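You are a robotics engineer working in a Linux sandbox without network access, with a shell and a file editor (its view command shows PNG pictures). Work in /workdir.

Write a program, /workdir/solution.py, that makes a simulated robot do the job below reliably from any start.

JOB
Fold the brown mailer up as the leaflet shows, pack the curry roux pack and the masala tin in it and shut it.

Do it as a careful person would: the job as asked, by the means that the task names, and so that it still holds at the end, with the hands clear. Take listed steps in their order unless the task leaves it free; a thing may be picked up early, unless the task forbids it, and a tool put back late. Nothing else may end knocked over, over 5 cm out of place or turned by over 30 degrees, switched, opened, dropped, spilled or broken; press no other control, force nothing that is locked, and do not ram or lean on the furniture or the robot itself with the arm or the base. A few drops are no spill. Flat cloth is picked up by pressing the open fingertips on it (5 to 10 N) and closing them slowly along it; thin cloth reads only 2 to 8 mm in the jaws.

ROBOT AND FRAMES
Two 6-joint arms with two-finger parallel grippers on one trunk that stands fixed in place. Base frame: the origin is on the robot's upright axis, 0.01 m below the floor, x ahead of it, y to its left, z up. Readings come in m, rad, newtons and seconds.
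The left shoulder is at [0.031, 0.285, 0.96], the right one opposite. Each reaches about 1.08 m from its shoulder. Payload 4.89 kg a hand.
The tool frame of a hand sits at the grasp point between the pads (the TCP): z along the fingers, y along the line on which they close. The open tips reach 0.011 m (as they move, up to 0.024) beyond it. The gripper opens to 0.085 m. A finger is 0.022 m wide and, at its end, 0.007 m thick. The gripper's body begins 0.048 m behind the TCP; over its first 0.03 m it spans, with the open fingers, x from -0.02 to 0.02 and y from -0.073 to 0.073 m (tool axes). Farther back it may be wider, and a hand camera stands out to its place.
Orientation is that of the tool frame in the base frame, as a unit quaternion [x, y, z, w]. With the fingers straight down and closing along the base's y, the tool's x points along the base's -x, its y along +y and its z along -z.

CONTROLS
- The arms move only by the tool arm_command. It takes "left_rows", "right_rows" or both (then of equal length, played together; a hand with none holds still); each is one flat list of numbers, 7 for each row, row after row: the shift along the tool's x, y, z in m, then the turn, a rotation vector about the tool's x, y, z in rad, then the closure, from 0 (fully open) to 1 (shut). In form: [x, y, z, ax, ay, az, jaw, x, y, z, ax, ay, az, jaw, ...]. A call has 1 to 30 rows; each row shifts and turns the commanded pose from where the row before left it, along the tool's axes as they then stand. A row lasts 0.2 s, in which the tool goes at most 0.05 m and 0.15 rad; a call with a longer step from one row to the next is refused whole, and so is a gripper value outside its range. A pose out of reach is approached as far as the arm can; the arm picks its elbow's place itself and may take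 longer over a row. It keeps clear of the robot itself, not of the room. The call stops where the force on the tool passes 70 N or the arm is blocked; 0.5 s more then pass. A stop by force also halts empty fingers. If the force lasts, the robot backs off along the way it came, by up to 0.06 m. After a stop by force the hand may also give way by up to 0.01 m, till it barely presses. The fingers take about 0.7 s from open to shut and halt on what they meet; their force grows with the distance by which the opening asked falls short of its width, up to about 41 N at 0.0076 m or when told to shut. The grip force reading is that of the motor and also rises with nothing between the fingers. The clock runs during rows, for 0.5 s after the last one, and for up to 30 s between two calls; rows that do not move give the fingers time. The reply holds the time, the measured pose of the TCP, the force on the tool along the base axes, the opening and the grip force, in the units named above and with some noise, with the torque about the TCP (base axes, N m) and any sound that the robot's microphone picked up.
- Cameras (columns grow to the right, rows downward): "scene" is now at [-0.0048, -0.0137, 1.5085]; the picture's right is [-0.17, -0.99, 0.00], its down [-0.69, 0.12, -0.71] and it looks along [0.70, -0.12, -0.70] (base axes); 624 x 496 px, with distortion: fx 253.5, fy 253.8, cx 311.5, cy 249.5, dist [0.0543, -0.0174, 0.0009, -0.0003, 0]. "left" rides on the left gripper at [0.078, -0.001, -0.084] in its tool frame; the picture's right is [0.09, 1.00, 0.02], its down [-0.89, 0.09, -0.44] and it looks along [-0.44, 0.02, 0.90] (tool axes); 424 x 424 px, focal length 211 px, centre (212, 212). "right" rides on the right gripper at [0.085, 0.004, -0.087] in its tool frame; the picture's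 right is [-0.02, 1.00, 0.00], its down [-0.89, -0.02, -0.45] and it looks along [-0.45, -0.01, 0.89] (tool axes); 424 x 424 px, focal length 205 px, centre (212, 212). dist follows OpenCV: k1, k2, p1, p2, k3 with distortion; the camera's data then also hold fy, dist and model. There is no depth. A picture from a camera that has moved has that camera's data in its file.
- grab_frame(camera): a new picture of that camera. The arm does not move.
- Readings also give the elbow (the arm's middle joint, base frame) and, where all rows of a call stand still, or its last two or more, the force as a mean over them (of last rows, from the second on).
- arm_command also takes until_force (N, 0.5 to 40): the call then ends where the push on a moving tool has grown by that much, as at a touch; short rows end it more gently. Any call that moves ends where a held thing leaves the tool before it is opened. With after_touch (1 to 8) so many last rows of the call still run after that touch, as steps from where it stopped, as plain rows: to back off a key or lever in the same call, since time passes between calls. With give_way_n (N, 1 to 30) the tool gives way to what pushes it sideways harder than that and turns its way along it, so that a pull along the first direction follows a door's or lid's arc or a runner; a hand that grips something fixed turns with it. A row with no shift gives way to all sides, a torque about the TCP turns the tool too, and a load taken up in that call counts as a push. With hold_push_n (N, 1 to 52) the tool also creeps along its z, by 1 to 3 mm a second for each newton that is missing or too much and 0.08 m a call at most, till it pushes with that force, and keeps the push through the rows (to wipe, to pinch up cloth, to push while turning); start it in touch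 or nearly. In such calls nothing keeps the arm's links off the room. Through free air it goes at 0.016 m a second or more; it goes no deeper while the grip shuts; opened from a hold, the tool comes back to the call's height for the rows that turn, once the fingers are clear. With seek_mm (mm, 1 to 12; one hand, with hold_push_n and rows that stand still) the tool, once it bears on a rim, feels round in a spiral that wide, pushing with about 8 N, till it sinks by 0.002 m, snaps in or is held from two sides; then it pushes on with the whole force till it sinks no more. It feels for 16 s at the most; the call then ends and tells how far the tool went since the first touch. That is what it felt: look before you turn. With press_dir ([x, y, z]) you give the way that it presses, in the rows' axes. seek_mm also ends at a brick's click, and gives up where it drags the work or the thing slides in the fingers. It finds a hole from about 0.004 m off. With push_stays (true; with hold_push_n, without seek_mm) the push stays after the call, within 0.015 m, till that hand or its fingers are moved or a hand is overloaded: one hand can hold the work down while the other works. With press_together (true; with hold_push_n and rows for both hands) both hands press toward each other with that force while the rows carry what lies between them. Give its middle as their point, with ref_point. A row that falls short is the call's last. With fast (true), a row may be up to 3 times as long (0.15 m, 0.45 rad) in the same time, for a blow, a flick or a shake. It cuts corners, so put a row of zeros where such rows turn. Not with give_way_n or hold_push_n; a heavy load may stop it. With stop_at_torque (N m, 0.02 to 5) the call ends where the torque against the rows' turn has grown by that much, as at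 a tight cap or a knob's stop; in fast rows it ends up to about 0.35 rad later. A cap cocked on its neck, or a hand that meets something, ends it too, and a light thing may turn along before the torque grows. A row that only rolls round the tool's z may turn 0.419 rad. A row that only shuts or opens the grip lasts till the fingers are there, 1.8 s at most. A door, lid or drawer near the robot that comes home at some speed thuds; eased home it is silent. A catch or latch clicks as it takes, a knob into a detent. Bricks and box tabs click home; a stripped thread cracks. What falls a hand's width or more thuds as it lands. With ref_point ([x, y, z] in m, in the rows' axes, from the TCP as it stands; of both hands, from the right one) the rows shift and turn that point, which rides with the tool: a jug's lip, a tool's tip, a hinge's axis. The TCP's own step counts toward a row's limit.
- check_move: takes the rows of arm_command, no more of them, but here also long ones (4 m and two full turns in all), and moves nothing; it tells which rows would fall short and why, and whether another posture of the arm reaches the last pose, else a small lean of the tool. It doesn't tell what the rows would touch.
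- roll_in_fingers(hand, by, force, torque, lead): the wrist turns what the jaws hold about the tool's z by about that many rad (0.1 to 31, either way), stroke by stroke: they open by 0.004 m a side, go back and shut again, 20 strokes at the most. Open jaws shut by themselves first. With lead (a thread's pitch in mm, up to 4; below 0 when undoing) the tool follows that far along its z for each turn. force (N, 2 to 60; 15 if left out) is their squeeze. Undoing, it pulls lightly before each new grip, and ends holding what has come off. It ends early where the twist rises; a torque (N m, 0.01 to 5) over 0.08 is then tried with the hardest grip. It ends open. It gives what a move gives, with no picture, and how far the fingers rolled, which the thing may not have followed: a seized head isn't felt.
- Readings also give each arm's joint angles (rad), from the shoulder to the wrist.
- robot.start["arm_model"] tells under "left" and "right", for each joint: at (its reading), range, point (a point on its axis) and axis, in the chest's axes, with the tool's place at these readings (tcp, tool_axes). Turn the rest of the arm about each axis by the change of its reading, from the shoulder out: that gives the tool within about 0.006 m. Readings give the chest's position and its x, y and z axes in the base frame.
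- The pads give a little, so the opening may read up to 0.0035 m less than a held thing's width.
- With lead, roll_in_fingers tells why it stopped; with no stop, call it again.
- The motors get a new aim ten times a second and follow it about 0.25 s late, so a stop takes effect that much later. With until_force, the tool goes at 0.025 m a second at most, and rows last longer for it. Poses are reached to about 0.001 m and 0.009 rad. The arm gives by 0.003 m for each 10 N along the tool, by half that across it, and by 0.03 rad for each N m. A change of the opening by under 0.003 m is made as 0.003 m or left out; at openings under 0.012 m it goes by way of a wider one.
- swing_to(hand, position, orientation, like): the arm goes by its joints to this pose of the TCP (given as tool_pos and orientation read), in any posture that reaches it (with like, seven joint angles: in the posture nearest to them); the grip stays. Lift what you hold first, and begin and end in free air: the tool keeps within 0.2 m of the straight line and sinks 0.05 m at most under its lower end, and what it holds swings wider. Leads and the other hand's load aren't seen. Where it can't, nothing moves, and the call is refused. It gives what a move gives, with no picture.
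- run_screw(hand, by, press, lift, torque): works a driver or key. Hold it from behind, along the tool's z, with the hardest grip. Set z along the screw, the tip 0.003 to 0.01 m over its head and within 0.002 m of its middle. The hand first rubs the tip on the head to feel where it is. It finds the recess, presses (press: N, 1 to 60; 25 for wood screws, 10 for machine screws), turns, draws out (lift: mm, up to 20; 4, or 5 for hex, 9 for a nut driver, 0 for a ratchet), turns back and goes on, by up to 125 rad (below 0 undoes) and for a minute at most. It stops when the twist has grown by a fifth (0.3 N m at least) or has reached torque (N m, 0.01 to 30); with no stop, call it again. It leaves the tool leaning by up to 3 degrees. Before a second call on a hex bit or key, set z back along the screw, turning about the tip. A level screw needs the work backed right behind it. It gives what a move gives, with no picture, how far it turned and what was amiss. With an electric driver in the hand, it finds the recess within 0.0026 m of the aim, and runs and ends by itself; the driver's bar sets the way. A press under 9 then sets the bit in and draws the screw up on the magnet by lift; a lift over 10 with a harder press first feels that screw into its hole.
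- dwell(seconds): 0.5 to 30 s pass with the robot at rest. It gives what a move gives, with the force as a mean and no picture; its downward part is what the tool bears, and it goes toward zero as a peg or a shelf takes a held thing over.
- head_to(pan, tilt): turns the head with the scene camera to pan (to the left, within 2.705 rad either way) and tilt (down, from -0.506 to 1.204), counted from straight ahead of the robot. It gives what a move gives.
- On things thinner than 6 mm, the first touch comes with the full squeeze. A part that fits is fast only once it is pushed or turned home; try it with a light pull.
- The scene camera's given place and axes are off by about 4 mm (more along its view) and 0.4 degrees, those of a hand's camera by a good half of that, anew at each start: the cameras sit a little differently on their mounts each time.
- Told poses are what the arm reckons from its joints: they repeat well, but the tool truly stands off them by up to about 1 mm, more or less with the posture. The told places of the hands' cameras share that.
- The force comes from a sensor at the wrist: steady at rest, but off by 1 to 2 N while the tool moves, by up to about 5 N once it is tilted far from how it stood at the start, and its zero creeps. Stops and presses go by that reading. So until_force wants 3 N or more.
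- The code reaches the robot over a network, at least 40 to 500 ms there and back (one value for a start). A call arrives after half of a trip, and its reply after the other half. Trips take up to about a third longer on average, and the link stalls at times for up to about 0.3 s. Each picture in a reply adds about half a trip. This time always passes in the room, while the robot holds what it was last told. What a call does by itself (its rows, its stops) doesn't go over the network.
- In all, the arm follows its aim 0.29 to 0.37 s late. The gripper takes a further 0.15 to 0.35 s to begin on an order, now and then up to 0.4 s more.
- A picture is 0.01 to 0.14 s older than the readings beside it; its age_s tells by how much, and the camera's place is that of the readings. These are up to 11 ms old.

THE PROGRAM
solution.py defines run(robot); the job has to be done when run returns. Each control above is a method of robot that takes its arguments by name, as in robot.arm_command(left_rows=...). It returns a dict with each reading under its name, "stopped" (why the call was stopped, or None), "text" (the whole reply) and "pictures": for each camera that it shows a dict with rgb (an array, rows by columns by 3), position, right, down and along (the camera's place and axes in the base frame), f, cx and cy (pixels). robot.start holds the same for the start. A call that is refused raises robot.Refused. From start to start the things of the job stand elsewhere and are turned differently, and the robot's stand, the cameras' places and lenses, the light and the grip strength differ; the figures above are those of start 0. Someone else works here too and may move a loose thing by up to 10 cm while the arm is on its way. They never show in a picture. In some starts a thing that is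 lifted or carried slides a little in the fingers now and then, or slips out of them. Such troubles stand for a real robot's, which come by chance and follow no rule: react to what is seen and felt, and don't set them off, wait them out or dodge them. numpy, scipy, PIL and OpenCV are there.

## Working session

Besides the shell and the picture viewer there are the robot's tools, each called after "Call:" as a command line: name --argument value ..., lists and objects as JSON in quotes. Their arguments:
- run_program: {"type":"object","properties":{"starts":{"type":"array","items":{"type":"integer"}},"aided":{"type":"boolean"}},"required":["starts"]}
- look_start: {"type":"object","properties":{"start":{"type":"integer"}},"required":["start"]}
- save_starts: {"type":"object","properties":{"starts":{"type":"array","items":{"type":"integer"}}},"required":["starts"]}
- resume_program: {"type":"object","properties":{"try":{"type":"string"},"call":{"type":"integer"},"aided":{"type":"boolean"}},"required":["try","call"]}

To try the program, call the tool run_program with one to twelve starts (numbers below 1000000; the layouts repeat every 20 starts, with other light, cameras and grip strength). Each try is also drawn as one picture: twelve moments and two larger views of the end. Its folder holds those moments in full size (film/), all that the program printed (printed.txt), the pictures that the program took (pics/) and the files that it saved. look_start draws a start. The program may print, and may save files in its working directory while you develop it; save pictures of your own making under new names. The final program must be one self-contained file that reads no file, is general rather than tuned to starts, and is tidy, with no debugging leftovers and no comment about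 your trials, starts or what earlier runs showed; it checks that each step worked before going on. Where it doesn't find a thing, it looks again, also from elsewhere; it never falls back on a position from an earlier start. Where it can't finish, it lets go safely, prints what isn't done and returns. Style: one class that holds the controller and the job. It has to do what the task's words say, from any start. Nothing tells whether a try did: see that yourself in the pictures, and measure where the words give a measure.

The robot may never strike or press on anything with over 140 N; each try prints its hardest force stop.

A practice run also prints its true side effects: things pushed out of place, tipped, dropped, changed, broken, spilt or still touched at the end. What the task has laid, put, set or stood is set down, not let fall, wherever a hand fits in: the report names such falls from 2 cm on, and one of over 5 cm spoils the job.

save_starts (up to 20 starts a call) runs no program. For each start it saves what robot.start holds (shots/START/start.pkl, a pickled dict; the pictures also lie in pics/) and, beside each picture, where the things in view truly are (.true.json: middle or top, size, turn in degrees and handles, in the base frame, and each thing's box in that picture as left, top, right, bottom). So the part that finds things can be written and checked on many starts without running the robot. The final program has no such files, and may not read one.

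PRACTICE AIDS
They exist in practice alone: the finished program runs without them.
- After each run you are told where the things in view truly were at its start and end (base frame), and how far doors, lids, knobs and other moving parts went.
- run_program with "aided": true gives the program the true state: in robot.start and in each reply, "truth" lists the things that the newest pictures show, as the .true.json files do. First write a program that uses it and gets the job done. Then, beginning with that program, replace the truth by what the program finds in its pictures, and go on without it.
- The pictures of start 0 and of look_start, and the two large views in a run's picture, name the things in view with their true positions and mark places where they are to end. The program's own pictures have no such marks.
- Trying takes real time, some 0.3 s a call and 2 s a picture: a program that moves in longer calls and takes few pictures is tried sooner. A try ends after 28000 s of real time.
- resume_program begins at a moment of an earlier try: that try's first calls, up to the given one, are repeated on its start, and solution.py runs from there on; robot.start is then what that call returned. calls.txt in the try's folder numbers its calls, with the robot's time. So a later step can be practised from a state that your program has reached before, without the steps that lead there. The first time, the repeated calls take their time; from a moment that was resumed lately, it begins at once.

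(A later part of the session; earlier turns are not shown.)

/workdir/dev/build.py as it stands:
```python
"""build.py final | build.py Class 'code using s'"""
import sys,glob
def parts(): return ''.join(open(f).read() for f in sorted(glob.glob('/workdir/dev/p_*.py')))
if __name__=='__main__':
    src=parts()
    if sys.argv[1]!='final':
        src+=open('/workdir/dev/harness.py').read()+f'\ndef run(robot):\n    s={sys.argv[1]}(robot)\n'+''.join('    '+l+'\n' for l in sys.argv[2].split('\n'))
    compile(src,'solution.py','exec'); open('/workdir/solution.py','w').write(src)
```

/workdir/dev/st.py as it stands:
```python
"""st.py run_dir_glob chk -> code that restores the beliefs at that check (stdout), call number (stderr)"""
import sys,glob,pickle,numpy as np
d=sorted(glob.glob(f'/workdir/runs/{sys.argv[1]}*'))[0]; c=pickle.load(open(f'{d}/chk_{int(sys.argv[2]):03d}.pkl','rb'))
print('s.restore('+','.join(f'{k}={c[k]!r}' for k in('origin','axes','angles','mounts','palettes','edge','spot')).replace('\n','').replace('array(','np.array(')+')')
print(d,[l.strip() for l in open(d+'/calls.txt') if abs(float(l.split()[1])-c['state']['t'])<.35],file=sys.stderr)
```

```bash
cd /workdir && cat dev/p_2see.py dev/p_4pack.py dev/p_9tail.py
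```

```text
    # ---------------------------------------------------------------- seeing

    def grab(self, *cameras):
        """New views from these cameras."""
        views = []
        for camera in cameras:
            shot = self.robot.grab_frame(camera=camera)["pictures"][camera]
            view = View(camera, cv2.GaussianBlur(np.float32(shot["rgb"]), (0, 0), 0.7) + 4,
                        1000 * vec(*shot["position"]), np.c_[shot["right"], shot["down"], shot["along"]],
                        vec(shot["f"], shot.get("fy", shot["f"])), vec(shot["cx"], shot["cy"]),
                        shot.get("dist", np.zeros(5)), None)
            if camera not in self.palettes:
                self.palettes[camera] = palette(view, self.origin)
            views.append(tinted(remounted(view, self.mounts[camera]), *self.palettes[camera]))
        return views

    def search(self, views, radius, turns):
        """The origin and axes near the known ones at which the mailer fits best, and how much better that is."""
        cell, half, best, known = 4, 340, (-np.inf,), 0
        cards = [sample(view.tints["card"], project(view, grid(self.origin, half + radius, cell))) for view in views]
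        for angle in turns:
            axes = turn(W, angle) @ self.axes
            poses, scores = posed(self.origin, axes, self.angles), 0
            for view, card in zip(views, cards):
                def cast(points):
                    rays = points - view.position
                    ground = view.position + rays * (self.origin - view.position)[2] / np.minimum(rays[:, 2:], -20)
                    return (ground - self.origin + half)[:, 1::-1] / cell

                mask = np.float32(silhouette(poses, (2 * half // cell + 1,) * 2, cast))
                scores += cv2.matchTemplate(card, 2 * mask - cv2.dilate(mask, np.ones((9, 9))), cv2.TM_CCORR)
            place = grid(self.origin, radius, cell)[np.unravel_index(scores.argmax(), scores.shape)]
            best = max(best, (scores.max(), place, axes), key=lambda fit: fit[0])
            known = scores[radius // cell, radius // cell] if angle == 0 else known
        return *best[1:], best[0] - known

    def refine(self, views, creases=(), height=0.0, mounts=()):
        """Fit the mailer's pose to its edges, and with it some creases, the table's height and cameras' mounts.

        Returns how many points of its silhouette then lie on an edge.
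        """
        spread = vec(30, 30, height, 10, *[15] * len(creases), *[s for name in mounts for s in MOUNT_ERROR[name]])

        def state(scaled):
            change = scaled * spread
            angles = {**self.angles, **{name: self.angles[name] + d for name, d in zip(creases, change[4:])}}
            errors = dict(zip(mounts, change[4 + len(creases):].reshape(-1, 6)))
            return (self.origin + change[:3], turn(W, change[3]) @ self.axes, angles), errors

        def scene(scaled):
            mailer, errors = state(scaled)
            poses = posed(*mailer)
            return [(remounted(view, errors[view.camera]) if view.camera in errors else view, poses) for view in views]

        def residuals(scaled):
            return np.concatenate([misses(*pair, *edges) for pair, edges in zip(scene(scaled), found)])

        scaled = np.zeros(len(spread))
        for radius in (7, 4, 2.5, 2.5):
            found = [outline(*pair, radius) for pair in scene(scaled)]
            for _ in range(2):
                weights = 1 / np.hypot(1, residuals(scaled) / (radius / 5))
                scaled = least_squares(lambda x: np.r_[weights * residuals(x), x], scaled, method="lm", ftol=0.01).x
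        count = np.count_nonzero(np.abs(residuals(scaled)) < 1)
        (self.origin, self.axes, self.angles), errors = state(scaled)
        for name, error in errors.items():
            self.mounts[name] = self.mounts[name] + error
        return count

    def look(self, outlook, shift=0):
        """Views of the mailer from both hands; the right hand mirrors the left one's outlook."""
        goals, middle = {}, self.origin + self.axes @ MIDDLE + shift
        for hand in HANDS:
            mirror = vec(1, SIDE[hand], 1)
            axes = tool(outlook.camera * mirror, (V * mirror, outlook.lean))
            goals[hand] = *self.local(middle + outlook.place * mirror - axes @ CAMERA, axes), 0
        self.travel(goals, CLEAR)
        return self.grab(*HANDS)

    def fit(self, creases, radius, swing):
        """Fit the mailer's pose, its standing walls and these creases to the last views; False if it fits badly."""
        def likelihood(angle):
            poses = posed(self.origin, self.axes, {**self.angles, name: angle})
            return cover(self.views, poses) - 0.7 * abs(angle - self.angles[name])

        walls = [name for name in ("back", "front") if self.angles[name] and name not in creases]
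        for names, step in ((walls, 4), (walls + creases, 2)):
            self.origin, self.axes, _ = self.search(self.views, radius, range(-swing, swing + 1, step))
            radius, swing = 24, 6
            self.refine(self.views, walls)
            for name in names:
                self.angles[name] = max(range(-31, 131, 3), key=likelihood)
        return self.refine(self.views, walls + creases) > 150

    def locate(self, *creases, outlook=ABOVE):
        """Look where the mailer is now, and at what angles these creases stand."""
        for shift, radius, swing in ((0, 140, 40), (70, 300, 180), (-70, 300, 180)):
            self.views = self.look(outlook, shift * U) + self.grab("scene")
            if self.fit(list(creases), radius, swing):
                return
        raise Trouble("the mailer is not to be seen")

    def moved(self):
        """Whether a new look shows the mailer elsewhere than it was taken to be."""
        origin, axes = self.origin, self.axes
        self.locate()
        return np.linalg.norm(self.origin - origin) > 8 or abs(heading(axes.T @ self.axes @ U)) > 4

    def approach(self, goals, height=120.0):
        """Travel to waypoints at the mailer, making sure on the way that it has stayed where it was."""
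        self.travel({hand: raised(goal, height) for hand, goal in goals.items()}, height)
        if self.search(self.grab("scene"), 120, (-15, 0, 15))[2] > 300 and self.moved():
            raise Trouble("the mailer was moved")
        self.travel(goals, height)

    def survey(self):
        """Find the flat blank, the table's height and near edge, and how the cameras sit on their mounts."""
        for aside in (0, 250, -250):
            self.origin, self.axes = AHEAD + aside * V - MIDDLE, np.eye(3)
            self.mounts, self.palettes = dict.fromkeys(MOUNT_ERROR, np.zeros(6)), {}
            views = self.look(ABOVE) + self.grab("scene")
            self.origin, self.axes, _ = self.search(views, 320, range(-180, 180, 5))
            if self.refine(views, height=20, mounts=MOUNT_ERROR) > 200:
                break
        else:
            raise Trouble("no flat mailer is to be seen")
        middle = self.origin + self.axes @ MIDDLE
        hand = "left" if middle[1] > 0 else "right"
        above = self.pin(hand, middle + (CARD + 16) * W, 0)
        self.travel({hand: above, OTHER[hand]: self.parked(OTHER[hand])})
        if self.go(hand, self.shifted(hand, -40 * W), step=1, until_force=3):
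            raise Trouble("the table is not at the height that it seemed")
        self.origin = self.origin + (self.place(hand) - above[0] + 20) * W
        if self.moved():
            raise Trouble("the mailer was moved")
        views = self.views + self.look(ASLANT) + self.look(REVERSED)
        self.refine(views, mounts=MOUNT_ERROR)
        self.locate()
        self.edge = table_edge(self.views[-1], self.origin)
        self.spot = vec((90 - self.inset(0 * U)) / self.edge[1][0], 0, self.origin[2])

    def sight(self, name, *cameras):
        """The things like this one that the cameras show within the arms' reach, the likeliest first."""
        found = [fit for view in self.grab(*cameras) for fit in spotted(view, name, self.spot, 750)]
        return [thing for _, thing in sorted(found, key=lambda fit: fit[0])
                if self.inset(thing.top) > 0 and min(stretch(hand, thing.top) for hand in HANDS) < REACH + 170]

    def find(self, hand, name):
        """Look for a thing from the head, then closely with this hand's camera, if need be all over its side."""
        out = SIDE[hand] * V
        guesses = [thing.top for thing in self.sight(name, "scene", hand)] + self.last_seen[name]
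        for guess in guesses + [self.spot + ahead * U + aside * out for ahead in (250, 50) for aside in (150, 450)]:
            self.travel({hand: self.pin(hand, guess + 230 * W - 50 * out, 0), OTHER[hand]: self.parked(OTHER[hand])}, CLEAR)
            for thing in self.sight(name, hand):
                self.last_seen[name] = [thing.top]
                return thing
        raise Trouble(f"the {name} is not to be seen")

    # --------------------------------------------------------------- packing

    def face_robot(self):
        """Turn the box round, so that its open front is toward the robot."""
        goal = max(660, self.spot[0] - 20) * U
        for _ in range(4):
            shift, angle = (goal - self.origin) * LEVEL, -heading(self.axes @ V)
            if np.linalg.norm(shift) < 25 and abs(angle) < 10:
                return
            self.carry(shift, angle, 0 * V)
            self.locate()
        raise Trouble("the box would not turn round")

    def take(self, hand, name):
        """Grip a thing on the table lightly by its sides."""
        thing = self.find(hand, name)
        for _ in range(8):
            far = stretch(hand, thing.top) - (REACH - 30)
            if far > 0:
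                self.travel({hand: self.pin(hand, thing.top, 0)})
                self.slide(hand, min(far + 25, 130) * unit((SHOULDER[hand] - thing.top) * LEVEL))
                thing = self.find(hand, name)
                continue
            easy = turn(W, -20 * SIDE[hand]) @ -U
            camera = thing.along * np.sign(thing.along @ easy) if name == PACK else SIDE[hand] * V
            point, axes = self.local(thing.top - BITE * W, tool(camera))
            self.travel({hand: tips(point + 60 * W, axes, 80)}, 0)
            aimed, thing = thing, (self.sight(name, hand) or [self.find(hand, name)])[0]
            if np.linalg.norm(thing.top - aimed.top) < 4 and (name == TIN or abs(thing.along @ aimed.along) > cos(5)):
                break
        else:
            raise Trouble(f"the {name} does not stay within reach")
        if not self.go(hand, tips(point, axes, 80), step=5, until_force=6):
            raise Trouble(f"the fingers met something beside the {name}")
        for gap in thing.width + np.arange(3, -20, -3.1):
            self.go(hand, *[tips(point, axes, gap)] * 4)
            if self.opening(hand) - gap > 3.5:
                return
        raise Trouble(f"the fingers closed beside the {name}")

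    def packed(self, name):
        """Whether the last look showed this thing in the box."""
        inside = self.origin + (grid(30 * W, 40, 2) * (1.8, 1, 1)) @ self.axes.T
        return any(np.mean(sample(view.tints[name], project(view, inside)) > 0) > 0.04 for view in self.views)

    def pack(self, hand, name):
        """Carry a thing low over the table to the box's side, lift it over the wall, and set it down inside."""
        if self.packed(name):
            return
        self.face_robot()
        self.take(hand, name)
        out, gap, width = self.out(hand), self.gap[hand], self.opening(hand)
        point, axes = (12 * W - 6 * V, tool(out, (-V, 3))) if name == PACK else (25 * W, tool(-V))
        lifted = self.shifted(hand, 14 * W)
        aside = self.shifted(hand, 14 * W + max(0, 260 - lifted[0] @ out) * out)
        self.go(hand, lifted, step=5)
        self.go(hand, aside, step=25)
        self.travel({hand: tips(260 * out - 25 * V + 24 * W, axes, gap)}, 0)
        self.go(hand, *[tips(across * out - 25 * V + up * W, axes, gap) for across, up in ((185, 24), (185, 88), (0, 88))],
                tips(point + (88 - point[2]) * -axes[:, 2], axes, gap), step=25)
        self.go(hand, tips(point, axes, gap), step=4, until_force=6)
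        self.go(hand, *[self.shifted(hand, 0, width + extra) for extra in (0, 4, 8, 8, 8)])
        self.go(hand, self.shifted(hand, -90 * axes[:, 2]), self.shifted(hand, -90 * axes[:, 2] - 20 * V), step=15)
        self.locate()
        if not self.packed(name):
            raise Trouble(f"the {name} is not to be seen in the box")

    # -------------------------------------------------------------- shutting

    def on_tuck(self, lid, tuck, radius):
        """Point and normal of the tuck flap's outer face at these angles of the two creases."""
        return swung(LID_HINGE + LID * (W * cos(lid) - V * sin(lid)), W, -V, lid + tuck, radius)

    def tuck_grip(self, hand, angle=0.0, gap=0.0, radius=24):
        """The fingers astride the tuck flap; past halfway the lid leans back, which keeps the wrist off the table."""
        out, lid = self.out(hand), np.interp(angle, (55, 105), (0, -28))
        point, normal = self.on_tuck(lid, angle, radius)
        return (*tips(point - CARD / 2 * normal + 15 * out, tool(out, (out, 15), (-V, lid + angle)))[:2], gap)

    def hold_tuck(self, hand):
        self.travel({hand: self.tuck_grip(hand, gap=70)}, CLEAR + 20)
        self.go(hand, *[self.tuck_grip(hand, gap=gap) for gap in (35, 0, 0)])

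    def fold_wing(self, hand):
        """Steady the lid by its tuck flap, and push a wing round."""
        other, out = OTHER[hand], self.out(hand)

        def behind(angle):
            axes = tool(out, (out, 55), (V, np.interp(angle, (0, 150), (0, -20))))
            return against(*swung(LID_HINGE + WING_U * out + 58 * W, out, -V, angle, 41), axes)

        point, axes, _ = behind(-25)
        self.approach({hand: (point + 60 * out, axes, 0)}, height=0)
        self.hold_tuck(other)
        self.go(hand, *map(behind, np.linspace(-25, 170, 25)))
        self.wait(10)
        self.go(hand, *map(behind, np.linspace(170, 70, 9)))
        self.go(hand, self.shifted(hand, 50 * out))
        self.release_tuck(other, 0)
        self.expect({("wing", self.side(hand)): 100}, 20)

    def release_tuck(self, hand, angle):
        self.go(hand, *[self.tuck_grip(hand, angle, 35, radius) for radius in (24, 24, 80)])

    def hold_rim(self, hand):
        """Bear down on a side wall's outer corner, clear of the lid."""
        out = self.out(hand)
        self.approach({hand: tips(89 * out + 5 * V + 70 * W, tool(out, (out, 22)), at=(-11, 0))})
        self.press(hand, 40)

    def crease_tuck(self, hand):
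        self.go(hand, *[self.tuck_grip(hand, a) for a in range(0, 106, 7)])
        self.wait(6)
        self.go(hand, *[self.tuck_grip(hand, a) for a in range(105, 55, -8)])
        self.release_tuck(hand, 57)

    def on_lid(self, hand, angle):
        """The fingertips on the lid's outer face."""
        out = self.out(hand)
        return against(*swung(LID_HINGE - 55 * out, W, -V, angle, 82), tool(out, (out, 15)))

    def crease_lid(self, hand):
        self.travel({hand: self.on_lid(hand, -10)}, CLEAR)
        self.go(hand, *[self.on_lid(hand, a) for a in range(-10, 86, 5)])
        self.wait(10)
        self.go(hand, *[self.on_lid(hand, a) for a in range(85, 29, -11)])

    def tuck_in(self, hand):
        """Back the box with one hand while the other curls the tuck flap in behind the front wall."""
        other, out = OTHER[hand], self.out(hand)

        def finger(lid, tuck):
            point, normal = self.on_tuck(lid, tuck, 37)
            return against(point - 55 * out, normal, tool(out, (out, 15), (-V, 30)))

        back = against(-62 * out + (WALL_V + CARD / 2) * V + 48 * W, V, tool(-out, (-out, 50), (V, 15)))
        self.travel({hand: finger(42, 50), other: (back[0] + 12 * V, *back[1:])}, 150)
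        self.go(other, back, step=4)
        for lid, tuck in ((51, 56), (56, 72), (52, 90), (46, 104), (45, 122), (54, 122), (63, 120), (65, 108)):
            self.go(hand, finger(lid, tuck), step=4)
        self.go(hand, self.shifted(hand, -20 * V), step=4)

    def press_lid(self, hand):
        self.travel({hand: self.on_lid(hand, 50)}, 160)
        self.go(hand, *[self.on_lid(hand, a) for a in range(50, 91, 4)])
        self.press(hand, 15)
        self.wait(10)
        self.travel({hand: self.shifted(hand, 80 * W)})
        self.wait(3)

    def shut(self):
        self.hold_rim("left")
        self.hold_tuck("right")
        self.crease_tuck("right")
        self.crease_lid("right")
        self.tuck_in("right")
        self.press_lid("right")
        self.expect({"lid": 90, "tuck": 90}, 6, BESIDE)

    # --------------------------------------------------------------- the job

    def stand_clear(self):
        """Let go of whatever the hands hold, and draw them back."""
        self.let_go()
        self.move({hand: [self.shifted(hand, -back * self.aimed(hand)[1][:, 2], min(85, self.opening(hand) + 15))
                          for back in (0, 0, 0, 60)] for hand in HANDS}, step=15)

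    def steps(self):
        return [("finding the mailer", self.survey),
                ("making room on the left", self.make_room, "left", PACK),
                ("making room on the right", self.make_room, "right", TIN),
                ("the front wall", self.raise_front),
                ("the back wall", self.raise_back),
                ("the first two ears", self.fold_ears, "left"),
                ("the other two ears", self.fold_ears, "right"),
                ("the first side", self.fold_side, "right"),
                ("the second side", self.fold_side, "left"),
                ("packing the " + PACK, self.pack, "left", PACK),
                ("packing the " + TIN, self.pack, "right", TIN),
                ("the lid's first wing", self.fold_wing, "right"),
                ("the lid's second wing", self.fold_wing, "left"),
                ("shutting the lid", self.shut)]

    def run(self):
        steps, failures = self.steps(), 0
        while steps and failures < 3:
            title, action, *arguments = steps[0]
            try:
                if failures:
                    self.stand_clear()
                    self.locate()
                action(*arguments)
                steps, failures = steps[1:], 0
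            except (Trouble, self.robot.Refused) as trouble:
                print(f"Trouble with {title}: {trouble}.")
                failures += 1
        if steps:
            self.stand_clear()
            print("Not done:", ", ".join(step[0] for step in steps))

def run(robot):
    Packer(robot).run()
```

```bash
cd /workdir && cat dev/p_3fold.py; cat dev/harness.py dev/res.sh dev/w.sh dev/r.py
```

```text
    # --------------------------------------------------------------- folding

    def inset(self, points):
        """How far points of the base frame lie behind the table's near edge."""
        return (points - self.edge[0]) @ self.edge[1]

    def out(self, hand):
        """The way along the mailer's length toward this hand's side."""
        return U * SIDE[hand] * np.sign(self.axes[1, 0])

    def side(self, hand):
        """The sign with which the panels on this hand's side are named."""
        return int(self.out(hand)[0])

    def expect(self, angles, slack, outlook=ABOVE):
        """Let go, and see that these creases stay folded to within `slack` of their angles."""
        self.angles.update(angles)
        self.let_go()
        self.locate(*angles, outlook=outlook)
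        for name, angle in angles.items():
            if self.angles[name] < angle - slack:
                raise Trouble(f"the crease {name} stands at {self.angles[name]:.0f} degrees")

    def pin(self, hand, point, lean=15):
        """Shut fingertips just over this point of the base frame."""
        out = SIDE[hand] * V
        back = np.interp(stretch(hand, point), (REACH - 30, REACH + 120), (0, 40))
        point, axes = self.local(point + 4 * W, tool(out, (out, lean), (-U, back)))
        return against(point, W, axes)

    def parked(self, hand):
        return self.pin(hand, self.spot + 280 * SIDE[hand] * V + 160 * W)

    def slide(self, hand, shift):
        """Drag what lies just under the fingertips over the table."""
        self.press(hand, 15)
        self.go(hand, self.shifted(hand, 1.15 * shift @ self.axes), step=14, hold_push_n=15, push_stays=True,
                press_dir=(-self.aim[hand][1][2]).tolist())
        self.travel({hand: self.shifted(hand, 100 * W)})

    def make_room(self, hand, name):
        """Slide a thing aside if the blank would sweep it along as it is turned."""
        for _ in range(5):
            thing = self.find(hand, name)
            ahead, aside, _ = (thing.top - self.spot) * SIDE[hand]
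            lack = np.sqrt(max(0, (SWEEP + thing.length / 2) ** 2 - ahead ** 2)) - aside
            if lack < 0:
                return
            self.travel({hand: self.pin(hand, thing.top, 0)})
            self.slide(hand, min(lack + 15, 130) * SIDE[hand] * V)
        raise Trouble(f"the {name} would not slide aside")

    def shove(self, shift):
        """Slide the flat blank under a fingertip without turning it."""
        start = self.origin + self.axes @ MIDDLE + CARD * W - 30 * U
        hand = "left" if start[1] > 0 else "right"
        shift = shift * min(1, 130 / np.linalg.norm(shift))
        self.approach({hand: self.pin(hand, start), OTHER[hand]: self.parked(OTHER[hand])})
        self.slide(hand, shift)
        self.origin = self.origin + shift

    def spin(self, angle):
        """Pin the flat blank's middle with one hand and push it round by an edge with the other, for one stroke."""
        middle, sense = self.origin + self.axes @ MIDDLE, np.sign(angle)
        angles = np.linspace(0, angle + 4 * sense, 3 + int(abs(angle) / 4))
        strokes = []
        for spot in vec((195, -72, 0), (-195, 72, 0), (103, 232, 0), (145, 132, 0)) * (sense, 1, 1):
            track = np.array([middle + turn(W, a) @ self.axes @ (spot - MIDDLE) for a in angles])
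            inset = self.inset(track)
            snags = (np.minimum.accumulate(inset) < 10) & (np.gradient(inset) > 0) & (inset > -30)
            for hand in HANDS:
                count = np.cumprod(~snags & (stretch(hand, track) < REACH - 20)
                                   & (SIDE[hand] * (track - middle)[:, 1] > 50)).sum()
                strokes.append((count, hand, track[:count]))
        count, hand, track = max(strokes, key=lambda stroke: stroke[0])
        if count < 3:
            raise Trouble("the blank cannot be turned")
        self.approach({hand: self.pin(hand, track[0], 0), OTHER[hand]: self.pin(OTHER[hand], middle + CARD * W, 20)})
        self.press(OTHER[hand], 8)
        self.go(hand, self.shifted(hand, -12 * W), step=1, until_force=3)
        self.go(hand, *[self.shifted(hand, (point - track[0]) @ self.axes - 2.5 * W) for point in track], step=6)
        self.travel({hand: self.shifted(hand, 130 * W) for hand in HANDS})
        self.axes = turn(W, angles[count - 1] - 4 * sense) @ self.axes
        self.origin = middle - self.axes @ MIDDLE

    def drag(self, hand, pivot, shift, angle):
        """Slide the held mailer so that its point `pivot` moves by `shift`, turning it about that point."""
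        point, axes, gap = self.aimed(hand)
        start = self.origin + self.axes @ pivot
        frames = [(start + t * shift - turned @ pivot, turned)
                  for t in np.linspace(0, 1, 3 + int(abs(angle) / 6)) for turned in [turn(W, t * angle) @ self.axes]]
        self.go(hand, *[(*self.local(origin + turned @ point, turned @ axes), gap) for origin, turned in frames], step=15)
        self.origin, self.axes = frames[-1]

    def carry(self, shift, angle, pivot=MIDDLE):
        """Slide the mailer round by its standing front wall, with the hand on whose side that wall passes."""
        halfway = turn(W, angle / 2) @ self.axes
        hand = "left" if halfway[1, 1] < 0 else "right"
        axes = tool(max(U, -U, key=lambda way: (halfway @ way) @ (SIDE[hand] * V - 2 * U)), (SIDE[hand] * U, 10))
        spot = vec(25 * SIDE[hand], -WALL_V, 38)
        self.approach({hand: tips(spot - 5 * V, axes, 50), OTHER[hand]: self.parked(OTHER[hand])})
        self.go(hand, *[tips(spot, axes)] * 3)
        self.drag(hand, pivot, shift, angle)
        self.go(hand, self.shifted(hand, 0, 50), self.shifted(hand, 80 * W, 50))

    def bring(self, way, inset, slack):
        """Turn the blank until `way` points at the robot, with its floor's middle this far behind the table's edge."""
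        for _ in range(14):
            angle = wrap(180 - heading(self.axes @ way))
            shift = (self.spot + (inset - self.inset(self.spot) - MIDDLE @ way) * U - self.origin - self.axes @ MIDDLE) * LEVEL
            if abs(angle) < slack and abs(shift[0]) < slack + 4 and abs(shift[1]) < 40:
                return
            if self.angles["front"] > 65:
                self.carry(shift, angle)
            elif np.linalg.norm(shift) > 40 or abs(angle) < slack:
                self.shove(shift)
            else:
                self.spin(angle)
            self.locate()
        raise Trouble("the blank would not slide into place")

    def hold_pose(self, hand, across, along=0.0, lean=25, near=V):
        """Shut fingertips just over the card, `across` toward the hand's own side and `along` toward the robot."""
        out = SIDE[hand] * np.cross(near, W)
        return against(across * out + along * near + (CARD + 3) * W, W, tool(out, (out, lean)))

    def under(self, near, length, angle):
        """The left fingertips beneath a wall that points at the robot and is folded up by `angle`."""
        left = np.cross(near, W)
        across = 45 if length < HEIGHT else np.interp(angle, (90, 130), (10, -45))
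        hinge = WALL_V * near + across * left + CARD / 2 * W
        axes = tool(near, (near, np.interp(angle, (60, 150), (38, 0))), (left, np.interp(angle, (50, 90), (0, 20))))
        if angle < 52:
            return tips(swung(hinge, near, W, angle, length - 2)[0] + 20 * axes[:, 2], axes, at=(-11, 0))
        radius = min(length - 11, np.interp(angle, (90, 128, 158), (196, 56, 44)))
        return against(*swung(hinge, near, W, angle, radius), axes)

    def lift_flap(self, near, length, angle, along):
        """Hold the floor down and fold the wall that hangs over the table's edge up from below."""
        start = self.under(near, length, -2)
        self.approach({"right": self.hold_pose("right", 0, along, near=near), "left": (start[0] + 35 * near, *start[1:])})
        self.press("right", 30)
        self.go("left", (start[0] + 8 * near, *start[1:]))
        self.sweep(near, length, -2, angle)

    def sweep(self, near, length, first, last):
        self.go("left", *[self.under(near, length, a) for a in np.linspace(first, last, 2 + abs(last - first) // 5)])

    def raise_front(self):
        self.bring(-V, 55, 9)
        self.lift_flap(-V, HEIGHT - 1, 158, -40)
        self.wait(15)
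        self.sweep(-V, HEIGHT - 1, 158, 70)
        self.go("left", self.shifted("left", -15 * V))
        self.angles.update({("front ear", side): -18 for side in (1, -1)})
        self.expect({"front": 88}, 20)

    def raise_back(self):
        length = HEIGHT + LID + TUCK
        self.bring(V, max(90, self.inset(710 * U)), 4)
        self.lift_flap(V, length, 90, -8)
        self.sweep(V, length, 90, 25)
        self.travel({"right": self.hold_pose("right", 145, 10, 42)}, height=50)
        self.press("right", 30)
        self.sweep(V, length, 25, 158)
        self.wait(15)
        self.sweep(V, length, 158, 70)
        self.go("left", self.shifted("left", 200 * U + 30 * W))
        self.angles.update({("back ear", side): -18 for side in (1, -1)})
        self.expect({"back": 88}, 20)

    def front_grip(self, hand, tilt=0.0, gap=0.0, up=0.0):
        """The fingers astride the front wall, with the box tipped back by `tilt`."""
        out, pivot, swing = self.out(hand), WALL_V * V, turn(U, -tilt)
        point = pivot + swing @ (45 * out - 2 * WALL_V * V + (36 + up) * W)
        return (*tips(point, swing @ tool(out, (out, 15)))[:2], gap)

    def hold_front(self, hand):
        """Hold the box down by its front wall, with the other hand ready at its own side."""
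        other = OTHER[hand]
        out = self.out(other)
        self.approach({hand: self.front_grip(hand, gap=55, up=60), other: (190 * out - 30 * V + 120 * W, tool(out, (out, 35)), 0)})
        self.go(hand, *[self.front_grip(hand, gap=gap) for gap in (55, 25, 0, 0)], self.front_grip(hand, up=-3))
        self.holder = hand

    def let_go(self):
        if self.holder:
            self.go(self.holder, *[self.front_grip(self.holder, gap=gap, up=up) for gap, up in ((0, 0), (40, 0), (40, 70))])
            self.holder = None

    def fold_ear(self, hand, end):
        """Push an ear round by its lower corner, so that its wall does not tip in instead."""
        out = self.out(hand)

        def behind(angle):
            height, radius, lean = (np.interp(angle, (0, 45, 90, 170), values) for values in
                                    ((13, 16, 20, 22), (35, 38, 35, 38), (10, 2, -6, -17)))
            hinge = EAR_U * out + end * (WALL_V + height / 20) * V + height * W
            return against(*swung(hinge, out, -end * V, angle, radius), tool(out - end * V, (out, 38), (end * V, lean)))

        start = behind(-50)
        self.travel({hand: (start[0] + 60 * out, *start[1:])}, height=70)
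        self.go(hand, *map(behind, np.linspace(-50, 168, 28)))
        self.wait(10)
        self.go(hand, *map(behind, np.linspace(168, 60, 9)))
        self.go(hand, self.shifted(hand, 50 * out))

    def fold_ears(self, hand):
        self.hold_front(OTHER[hand])
        for end in (1, -1):
            self.fold_ear(hand, end)
        self.expect({(ear, self.side(hand)): 95 for ear in ("front ear", "back ear")}, 35)

    def beneath(self, hand, angle):
        """The fingertips under the free end of a side's panels, which stand up by `angle`."""
        out = self.out(hand)
        axes = tool(out, (out, 33))
        edge = swung(SIDE_U * out - 25 * V + CARD / 2 * W, out, W, angle, HEIGHT + RIM + INNER - 1)[0]
        return tips(edge + 21 * axes[:, 2] + np.interp(angle, (14, 25), (6, 0)) * out, axes, at=(-11, 0))

    def lift_side(self, hand):
        """Tip the box back so that a finger gets under the side's panels, and crease their foot."""
        holder, out = OTHER[hand], self.out(hand)
        self.hold_front(holder)
        self.drag(holder, 0 * V, 0 * V, wrap(heading(SHOULDER[holder] - self.origin) + 45 * SIDE[holder] - heading(self.axes @ V)))
        point, axes, _ = self.beneath(hand, 14)
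        self.travel({hand: (point + 35 * out - 7 * V, axes, 0)}, height=70)
        self.go(holder, *[self.front_grip(holder, a) for a in np.linspace(0, 22, 7)])
        self.go(hand, (point - 7 * V, axes, 0), step=8)
        self.move({hand: [self.beneath(hand, a) for a in np.linspace(14, 20, 8)],
                   holder: [self.front_grip(holder, a) for a in np.linspace(22, 0, 7)] + [self.front_grip(holder, up=-4)]})
        self.go(hand, *[self.beneath(hand, a) for a in (*range(20, 80, 5), *range(80, 24, -11))])
        self.go(hand, self.shifted(hand, 30 * out))

    def square_back(self, hand):
        """Nudge the back wall upright, so that its ears' corners clear the side's rim."""
        out = self.out(hand)
        self.go(hand, *[against(*swung(across * out + WALL_V * V, V, W, angle, 150), tool(out, (out, 25), (V, 25)))
                        for angle, across in ((90, 240), (60, 200), (60, 40), (75, 40), (88, 40), (97, 40), (97, 40),
                                              (80, 40), (70, 40), (70, 200), (90, 240))], step=25)

    def roll_side(self, hand):
        """Hold a side wall up by its top corner, swing the inner wall down, and press its tab into the slot."""
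        other, out = OTHER[hand], self.out(hand)
        top = SIDE_U * out + 2 * V + (HEIGHT + CARD / 2) * W

        def finger(point, lean=38):
            return tips(point, tool(out, (out, lean), (-V, 13)), at=(-11, 0))

        def outer(angle, radius):
            return finger(swung(top - HEIGHT * W, out, W, angle, radius)[0])

        def over(angle, radius):
            return finger(swung(top, W, -out, angle, radius)[0] + 1.5 * W, min(38, 90 - angle))

        def inward(lean):
            return tool(-V, (-out, lean), (-V, 14))

        def inside(angle):
            radius, lean = (np.interp(angle, (120, 155), values) for values in ((48, 54), (35, 40)))
            return against(*swung(top - RIM * out * sin(min(angle, 90)), W, -out, angle, radius), inward(lean))

        def home(beyond, depth):
            return against(top - (RIM + CARD / 2 - beyond) * out - depth * W, -out, inward(40))

        point, axes, _ = self.beneath(hand, 25)
        self.go(hand, (point + 30 * out, axes, 0), *[self.beneath(hand, a) for a in range(25, 71, 5)])
        self.go(hand, *[over(a, 45) for a in range(-10, 81, 10)], step=10)
        self.go(hand, over(50, 45), outer(60, 100), outer(35, 75), outer(38, 60), step=20)
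        self.go(hand, *[outer(a, 57) for a in range(42, 88, 9)], outer(87, 72), step=6)
        self.go(hand, over(35, 15), over(50, 14), over(60, 13), step=3)
        self.press(hand, 18)
        self.let_go()
        self.travel({other: inside(35)}, height=130)
        self.go(other, *map(inside, range(40, 156, 5)))
        self.go(other, home(-10, 52), home(2, 47), home(9, 45), step=2)
        self.move({hand: [over(a, 13) for a in (68, 76, 84)], other: [home(9, depth) for depth in (47, 50, 53)]}, step=2)
        self.press(hand, 28)
        self.go(other, home(-4, 52), home(-25, 30), home(-35, -40), step=15)
        self.travel({hand: self.shifted(hand, 60 * W + 40 * out)}, height=0)

    def fold_side(self, hand):
        self.heard = ""
        self.lift_side(hand)
        self.square_back(hand)
        self.roll_side(hand)
        self.angles.update({(name, self.side(hand)): 90 for name in ("rim", "inner")})
        self.expect({("outer", self.side(hand)): 90}, 12)
        if "click" not in self.heard:
            raise Trouble("a side's tab did not click into its slot")

np.set_printoptions(precision=1, suppress=True, linewidth=200)
SHORT={'front wall':'F','back wall':'B','left front ear':'lfe','right front ear':'rfe','left back ear':'lbe','right back ear':'rbe','left outer wall':'LO','left wall top':'LT','left inner wall':'LI','right outer wall':'RO','right wall top':'RT','right inner wall':'RI','lid':'lid','left lid wing':'lw','right lid wing':'rw','tuck flap':'tuck'}
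class Dev(Packer):
    quiet=False
    def __init__(s,robot):
        s.mock=type(robot).__name__=='Mock'; s.f=None if s.mock else open('log.txt','w'); s.n=0; s.seen={}
        if 'left_tool_pos' not in robot.start: robot.start.update(robot.dwell(seconds=.5))
        super().__init__(robot); s.az=20; s.el=30
    def note(s,*a):
        if not s.quiet: print('   ',*a,file=s.f,flush=True)
    def move(s,paths,**k):
        ok=super().move(paths,**k)
        extra=[l[:110] for l in s.state['text'].split('\n') if l and not l.startswith(('t:','left_','right_','chest','head','left joints','right joints','stops so far')) and 'as much as was asked' not in l]
        if extra: s.note('t',s.state['t'],'TEXT',extra)
        return ok
    def truth(s,cams=('left','right')):
        T={}; s.last_pics={}
        for c in cams:
            got=s.robot.grab_frame(camera=c); s.last_pics.update(got['pictures'])
            for t in got.get('truth',[]): T[t['name'].replace('brown mailer ','')]=t
        return T
    def check(s,tag,cams=('left','right'),snap=True):
        T=s.T=s.truth(cams); m=T.get('brown mailer'); s.Tt=s.state['t']
        if s.quiet: s.robot.report(); return
        if not s.mock:
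            import pickle; s.n+=1; tag=f'{s.n} {tag}'
            pickle.dump(dict(tag=tag,pics=s.last_pics,truth=T,state={k:v for k,v in s.state.items() if k not in('pictures','truth')},origin=s.origin,axes=s.axes),open(f'chk_{s.n:03d}.pkl','wb'))
        ch=' '.join(f"{v}={T[k]['now']:.0f}" for k,v in SHORT.items() if k in T and abs(T[k]['now']-s.seen.get(k,0))>.9)
        s.seen.update({k:T[k]['now'] for k in SHORT if k in T and abs(T[k]['now']-s.seen.get(k,0))>.9})
        print(f"[{s.state['t']}] {tag}:",ch,'|',*([(np.array(m['centre'])*1000-s.origin)@s.axes,'yaw',round(wrap(m['yaw']-heading(s.axes[:,0]))),'tilt',m['tilt']] if m else []),'Fl',s.force('left'),'Fr',s.force('right'),'gaps %.1f %.1f'%(s.opening('left'),s.opening('right')),file=s.f,flush=True)
        if s.mock:
            print('       ',s.robot.report())
            if snap: s.robot.snap(tag,s.az,s.el)
    def true_locate(s,*a,**k):
        T=s.T if getattr(s,'Tt',None)==s.state['t'] else s.truth()
        if 'brown mailer' not in T: T.update(s.truth(('scene',)))
        P={'brown mailer':(0,0),'front wall':(0,-51.6),'back wall':(0,51.6),'left outer wall':(-93.2,0),'right outer wall':(93.2,0)}
        for n,sg in(('left',-1),('right',1)):
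            if n+' outer wall' in T: P[n+' wall top']=((93.2+63*cos(T[n+' outer wall']['now']))*sg,0)
        P={k:v for k,v in P.items() if k in T}
        if len(P)<3:
            s.note('LITTLE TRUTH')
            if 'brown mailer' in T:
                m=T['brown mailer']; s.origin=vec(m['centre'][0]*1000,m['centre'][1]*1000,s.origin[2] or m['foot_top_z'][0]*1000); s.axes=turn(W,m['yaw'])
            return
        a=np.array([complex(*P[k]) for k in P]); b=np.array([complex(*T[k].get('pivot',T[k]['centre'])[:2])*1000 for k in P])
        z=np.sum((b-b.mean())*np.conj(a-a.mean())); z/=abs(z); c=b.mean()-z*a.mean()
        s.origin=np.array([c.real,c.imag,s.origin[2] or T['brown mailer']['foot_top_z'][0]*1000]); s.axes=turn(W,np.degrees(np.angle(z)))
    def item(s,name,hand):
        p,R=s.local(*s.measured(hand)); t=s.T.get(name)
        s.note('tips',p+R[:,2]*reach(s.opening(hand)),*([name,(1000*np.array(t['centre'])-s.origin)@s.axes,wrap(t['yaw']-heading(s.axes[:,0]),180),t.get('tilt')] if t else []))
    def true_find(s,hand,name):
        t=s.truth((hand,)).get(name) or s.truth(('scene',))[name]
        return Thing(1000*(t['centre']+t['size'][2]/2*W),turn(W,t['yaw'])@U,1000*t['size'][0],1000*t['size'][1])
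class Aided(Dev):
    def grab(s,*c): return []
    def search(s,*a): return 0,0,0
    def sight(s,name,*c): return [s.true_find(c[0],name)]
    def packed(s,name): return np.linalg.norm(s.true_find('left',name).top-s.origin)<80
    def locate(s,*cr,outlook=ABOVE):
        s.check('pre'); s.look(outlook); s.check('look',snap=False); s.true_locate(); s.angles.update({KEY[k]:s.T[k]['now'] for k in KEY})
    def setup(s):
        s.locate(); s.note('frame',s.origin,heading(s.axes[:,0]))
        E={753:((572,670),(622,-520)),781:((620,550),(640,-630)),859:((700,590),(680,-600)),882:((700,530),(605,-650))}
        a,b=[vec(*p,0) for p in E[min(E,key=lambda k:abs(k-s.origin[0]))]]; n=unit(np.cross(a-b,W)); s.edge=(a+(b-a)*a[1]/(a-b)[1],n)
        s.spot=s.edge[0]+90*n+0*V
    def resume(s,z=735.,**gaps):
        s.origin=z*W; s.locate(); s.flat=False; s.edge=(s.origin-125*U,U); s.spot=s.edge[0]+90*U; s.note('frame',s.origin,heading(s.axes[:,0]))
        for h in HANDS: s.gap[h]=gaps.get(h,0. if s.opening(h)<10 else s.gap[h])

KEY={'front wall':'front','back wall':'back','lid':'lid','tuck flap':'tuck'}
for n_,g_ in(('left',-1),('right',1)): KEY.update({f'{n_} {a}':(b,g_) for a,b in(('front ear',)*2,('back ear',)*2,('outer wall','outer'),('wall top','rim'),('inner wall','inner'),('lid wing','wing'))})
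class Spy:
    def __init__(s,robot): s.r=robot; s.pics={}; s.T={}
    def __getattr__(s,k): return getattr(s.r,k)
    def grab_frame(s,camera):
        got=s.r.grab_frame(camera=camera); s.pics[camera]=got['pictures'][camera]
        s.T.update({t['name'].replace('brown mailer ',''):t for t in got.get('truth',[])}); return got
    def arm_command(s,**k): s.pics={}; s.T={}; return s.r.arm_command(**k)
class Seen(Dev):
    """vision does the work; truth (if any) is only compared, or mends gross errors when mend is set"""
    mend=False; watch=None; cams=("scene",); title=""; first=0; last=99
    def __init__(s,robot): super().__init__(Spy(robot)); s.worst=0
    def dump(s,tag):
        import pickle; s.n+=1
        pickle.dump(dict(tag=tag,pics=s.robot.pics,truth=s.robot.T,state={k:v for k,v in s.state.items() if k not in('pictures','truth')},**{k:getattr(s,k) for k in('origin','axes','angles','mounts','palettes','edge','spot')}),open(f'chk_{s.n:03d}.pkl','wb'))
        return f"[{s.state['t']}] {s.n} {tag}"
    def move(s,paths,**k):
        ok=super().move(paths,**k); s.worst=max([s.worst]+[np.linalg.norm(s.force(h)) for h in HANDS if h not in s.pressing and 'hold_push_n' not in k])
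        if s.watch and s.watch[0] in s.title:
            import sys; fr=sys._getframe(1)
            while fr.f_code.co_name in('go','move','travel','press','approach'): fr=fr.f_back
            for c in s.cams: s.robot.grab_frame(camera=c)
            T=s.robot.T; ch=[k for k in T if k in SHORT and (SHORT[k] in s.watch[1:] or len(s.watch)==1) and abs(T[k]['now']-s.seen.get(k,0))>(6 if len(s.watch)>1 else 2.5)]
            more=[]
            if len(s.watch)==1:
                s.dump('w'); more=[f'#{s.n}']+[f'{h[0]}{s.force(h).round()}g{s.opening(h):.0f}' for h in paths]
                for n in('brown mailer',)+(PACK,TIN)*('pack' in s.title):
                    if n in T:
                        now=np.r_[(1000*np.array(T[n]['centre'])-s.origin)@s.axes,wrap(T[n]['yaw']-heading(s.axes[:,0]),180),T[n].get('tilt',0)].round()
                        if abs(now-s.seen.get(n,0)).max()>1: more.append(f'{n[:3]}{now}'); s.seen[n]=now
            if ch or more: s.note('watch',s.state['t'],fr.f_code.co_name,fr.f_lineno-fr.f_code.co_firstlineno,*[f"{SHORT[k]}:{T[k]['now']:.0f}" for k in ch],*more); s.seen.update({k:T[k]['now'] for k in ch})
        return ok
    def refine(s,*a,**k): s.inl=super().refine(*a,**k); return s.inl
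    def search(s,views,radius,turns):
        r=super().search(views,radius,turns)
        if len(views)==1 and r[2]>100: s.note(s.dump('gain'),round(r[2]))
        return r
    def locate(s,*cr,**k):
        o,a=s.origin,s.axes
        try: super().locate(*cr,**k)
        finally:
            T=s.robot.T; out=[s.dump('loc'),s.inl,'d',((s.origin-o)@a)[:2].round(),round(heading(a.T@s.axes@U))]
            if 'brown mailer' in T:
                o,a=s.origin,s.axes; s.T=T; s.Tt=s.state['t']; s.true_locate(); e=(o-s.origin)@s.axes; e[2]=o[2]-1000*T['brown mailer']['foot_top_z'][0]; y=heading(s.axes.T@a@U)
                out+=['err',e,round(y,1)]
                if s.mend and (np.linalg.norm(e[:2])>4 or abs(y)>2): out.append('MENDED')
                else: s.origin,s.axes=o,a
            for k,n in KEY.items():
                now=T[k]['now'] if k in T else np.nan
                if n in cr or abs(now-s.seen.get(k,0))>6: out.append(f'{SHORT[k]}={s.angles[n]:.0f}'+(f'/{now:.0f}' if k in T else '')); s.seen[k]=now
                if s.mend and abs(now-s.angles[n])>5: s.angles[n]=now
            s.note(*out)
    def packed(s,name):
        r=super().packed(name); t=s.robot.T.get(name)
        if r: s.note('packed',name[:5],*([((1000*np.array(t['centre'])-s.origin)@s.axes).round(),t.get('tilt')] if t else []))
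        return r
    def sight(s,name,*cams,floor=0):
        r=super().sight(name,*cams); t=s.robot.T.get(name)
        s.note(s.dump(name[:5]),''.join(v[0] for v in cams),len(r),*([(r[0].top-(1000*np.array(t['centre']) if t else 0))[:2].round(),round(r[0].length),round(r[0].width)] if r else []),*(['at',((1000*np.array(t['centre'])-s.origin)@s.axes if floor else 1000*np.array(t['centre'])).round(),t.get('tilt')] if t else [])); return r
    def steps(s):
        def told(title,f,*a):
            s.note('==',title,s.state['t'],'maxF',round(s.worst)); s.worst=0; s.title=title
            try: f(*a)
            except Exception as e: s.note('TROUBLE',s.state['t'],repr(e)); raise
        return [(x[0],told,*x) for x in super().steps()[s.first:s.last]]
    def restore(s,**k):
        for n,v in k.items(): setattr(s,n,v)
        for h in HANDS: s.gap[h]=0. if s.opening(h)<10 else s.gap[h]
#!/bin/bash
# res.sh run chk 'code' : build a resume program with the beliefs of that check
python3 /workdir/dev/build.py Seen "$(python3 /workdir/dev/st.py $1 $2)
$3"
cat $(ls -d /workdir/runs/${1:-}* | tail -1)/log.txt | sed -E 's/^ *(watch )?//; s/ +/ /g; s/\[ /[/g; s/\.([] ])/\1/g; s/-0([] ])/0\1/g' | cut -c1-170"""r.py run : compact report of each start's log"""
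import sys,glob,re,collections
for d in sorted(glob.glob(f'/workdir/runs/{sys.argv[1]}*')):
    out=[]; seen=set(); n=0; E=0
    for l in open(d+'/log.txt'):
        l=re.sub(r' +',' ',l.strip()).replace('[ ','[').replace('. ',' ').replace('.]',']')
        if l.startswith('=='):
            w=l.split(); out.append(f"|{w[-4]}@{float(w[-3]):.0f}"+(f" F{w[-1]}" if int(w[-1])>30 else '')); seen=set()
        elif 'TROUBLE' in l or l.startswith(('packed','watch','grip')): out.append(l[:130])
        elif 'TEXT' in l:
            for x in eval(l[l.index('['):]):
                k=x[:45] if 'leant' in x or 'heard' in x else x[:24]
                if k not in seen and not x.startswith('hardest'): out.append(f"{k}@{l.split()[1]}".replace('heard: ','').replace(' hand out of reach',' OOR')); seen.add(k)
        elif ' loc ' in l:
            m=re.search(r'err \[(\S+) (\S+) (\S+?) ?\] (\S+)',l); e=max(abs(float(m[k])) for k in(1,2,4)) if m else 0; w=l.split()
            cr=[c for c in re.findall(r'\w+=\S+',l) if not re.match('[LR][TI]=',c) and not re.match(r'[lr][fb]e=\S+/(-\d+|90)$',c)]
            if e>2 or int(w[3])<150 or 'MENDED' in l: out.append(f'#{w[1]} n{w[3]} '+(m[0] if m else '')+' MENDED'*('MENDED' in l))
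            out+=cr
        elif ' gain ' in l and int(l.split()[-1])>300: out.append('gain')
    print(d.split('/')[-1],*out)
```

```bash
cd /workdir && sh dev/res.sh 033_start37 22 's.first=9; s.last=10; s.watch=("pack",); s.cams=("scene","left"); s.run()'; sh dev/w.sh 033_start37 | sed -n '/817.5/,/== packing the masala/p'
```

```text
[817.5] 22 loc 585 d [2 0] 0 err [1 0.8 1.1] -0.3
[817.5] 23 curry sl 1 [0 -3] 126 62 at [1030 409 756] 0
[826.7] 24 curry l 1 [0 -2] 123 60 at [1030 409 756] 0
[840.9] 25 curry sl 2 [-1 -1] 120 58 at [912 410 756] 0
[845.4] 26 curry l 1 [0 -2] 122 60 at [912 410 756] 0
[850.9] 27 curry l 1 [-1 -2] 120 57 at [912 410 756] 0
t 887.8 TEXT ['heard: thud']
[889.0] 28 loc 496 d [-8 -29] 7 err [0.9 0.1 1.1] -0.1
packed curry [0 -1 11] 0
== packing the masala tin 889.0 maxF 2/workdir/runs/033_start37 ['356 817.5 s arm_command']
```

Call:
resume_program --try "033_start37" --call 356 --aided true

```text
start 37: the program crashed; ended at 818 s after 0 calls; force stops 0; side effects: none; picture: runs/034_start37/film.png
truly, at the start (base frame, m): brown mailer middle [0.859, 0.063, 0.749], turned 86.0 degrees; curry roux pack middle [1.03, 0.409, 0.756], turned 180.0 degrees; brown mailer inside top [0.855, 0.063, 0.75], turned 86.0 degrees; masala tin middle [0.954, -0.317, 0.757], turned 0.0 degrees; brown mailer left lid wing middle [0.688, -0.03, 0.749], turned to 0.0 degrees (shut 90.0, open 0.0); brown mailer left back ear middle [0.77, -0.043, 0.749], turned to 0.0 degrees (shut 90.0, open 0.0); lid middle [0.314, 0.951, 0.811], turned -91.0 degrees; brown mailer left inner wall middle [0.845, -0.13, 0.749], turned to -0.0 degrees (shut 90.0, open 0.0); brown mailer tuck flap middle [0.618, 0.081, 0.749], turned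 to -0.0 degrees (shut 90.0, open 0.0); brown mailer left wall top middle [0.848, -0.097, 0.749], turned to -0.0 degrees (shut 90.0, open 0.0); brown mailer lid middle [0.695, 0.075, 0.749], turned to -0.0 degrees (shut 90.0, open 0.0); brown mailer left outer wall middle [0.85, -0.062, 0.749], turned to -0.0 degrees (shut 90.0, open 0.0); onion jar middle [0.314, 0.951, 0.771], turned -91.0 degrees; brown mailer back wall middle [0.776, 0.069, 0.749], turned to -0.0 degrees (shut 90.0, open 0.0)
truly, at the end (base frame, m): brown mailer middle [0.768, -0.001, 0.749], turned -90.0 degrees; curry roux pack middle [1.03, 0.409, 0.756], turned 180.0 degrees; brown mailer inside top [0.772, -0.001, 0.75], turned -90.0 degrees; masala tin middle [0.954, -0.317, 0.757], turned 0.0 degrees; brown mailer tuck flap middle [0.823, 0.0, 0.939], turned to 1.0 degrees (shut 90.0, open 0.0); brown mailer left lid wing middle [0.821, 0.105, 0.862], turned to -1.4 degrees (shut 90.0, open 0.0); brown mailer right lid wing middle [0.822, -0.105, 0.862], turned to 0.0 degrees (shut 90.0, open 0.0); brown mailer lid middle [0.821, 0.0, 0.862], turned to -1.1 degrees (shut 90.0, open 0.0); brown mailer right wall top middle [0.768, -0.091, 0.812], turned to 93.3 degrees (shut 90.0, open 0.0); brown mailer left wall top middle [0.767, 0.09, 0.812], turned to 93.1 degrees (shut 90.0, open 0.0); brown mailer right back ear middle [0.797, -0.09, 0.779], turned to 89.9 degrees (shut 90.0, open 0.0); brown mailer right outer wall middle [0.768, -0.094, 0.781], turned to 89.6 degrees (shut 90.0, open 0.0); brown mailer left outer wall middle [0.767, 0.093, 0.781], turned to 89.6 degrees (shut 90.0, open 0.0); brown mailer right inner wall middle [0.768, -0.087, 0.781], turned to 86.0 degrees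 (shut 90.0, open 0.0); brown mailer left inner wall middle [0.767, 0.086, 0.781], turned to 86.2 degrees (shut 90.0, open 0.0); brown mailer left front ear middle [0.739, 0.089, 0.779], turned to 89.6 degrees (shut 90.0, open 0.0)
truly, parts that move: brown mailer left lid wing turns from 90 (shut) to 0 (open) degrees: 0 at the start, -1.5 to 0.1 on the way, -1.4 at the end; brown mailer left back ear turns from 90 (shut) to 0 (open) degrees: 0 at the start, -33.7 to 158.2 on the way, 89.6 at the end; brown mailer left inner wall turns from 90 (shut) to 0 (open) degrees: -0 at the start, -0 to 103.7 on the way, 86.2 at the end; brown mailer tuck flap turns from 90 (shut) to 0 (open) degrees: -0 at the start, -0 to 4 on the way, 1 at the end; brown mailer left wall top turns from 90 (shut) to 0 (open) degrees: -0 at the start, -0.2 to 98.6 on the way, 93.1 at the end; brown mailer lid turns from 90 (shut) to 0 (open) degrees: -0 at the start, -1.3 to 10.2 on the way, -1.1 at the end; brown mailer left outer wall turns from 90 (shut) to 0 (open) degrees: -0 at the start, -1.6 to 90.5 on the way, 89.6 at the end; brown mailer back wall turns from 90 (shut) to 0 (open) degrees: -0 at the start, -0 to 149.5 on the way, 89.5 at the end
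       ]]),angles={'floor': 0.0, 'front': np.float64(89.67023341725336), 'back': np.float64(89.18386336851135), 'lid': 0.0, 'tuck': 0.0, ('front ear', 1): np.float64(101.33870321395406), ('back ear', 1): np.float64(95.0), ('outer', 1): np.float64(89.82476934131654), ('rim', 1): 90, ('inner', 1): 90, ('wing', 1): 0.0, ('front ear', -1): np.float64(101.30447804107072), ('back ear', -1): np.float64(93.90150192721133), ('outer', -1): np.float64(89.25457678865226), ('rim', -1): 90, ('inner', -1): 90, ('wing', -1): 0.0},mounts={'scene': np.array([ 0.02049455, -2.25244715,  3.66117708,  0.20559101,  0.14366782,        0.1593014 ]), 'left': np.array([ 3.05046453,  1.37971988, -3.04603691,  0.066944  ,  0.05470652,        0.07870934]), 'right': np.array([-0.30655063, -1.8420041 ,  2.27282339,  0.09047893, -0.14850057,        0.08047893])},palettes={'left': (np.array([1.0036763 , 1.0006113 , 0.99571234], dtype=float32), 0.4498290866613388), 'right': (np.array([1.0170699, 0.9944751, 0.988455 ], dtype=float32), 0.403035506606102), 'scene': (np.array([1.0390432 , 1.0065343 , 0.95442253], dtype=float32), 0.5059131756424904)},edge=(np.array([699.44429957,  64.65230548, 748.06364791]), np.array([ 0.9998477 , -0.01745241,  0.        ])),spot=np.array([788.3294989 ,   0.        , 748.06364791]))
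                                                                                                                                                                                                                                                                                                                                                                                                                                                                                                                                                                                                                                                                                                                                                                                                                                                                                                                                                                                                                                                                                                                                                                        ^^^^^^^
NameError: name 'float32' is not defined. Did you mean: 'float'?
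```

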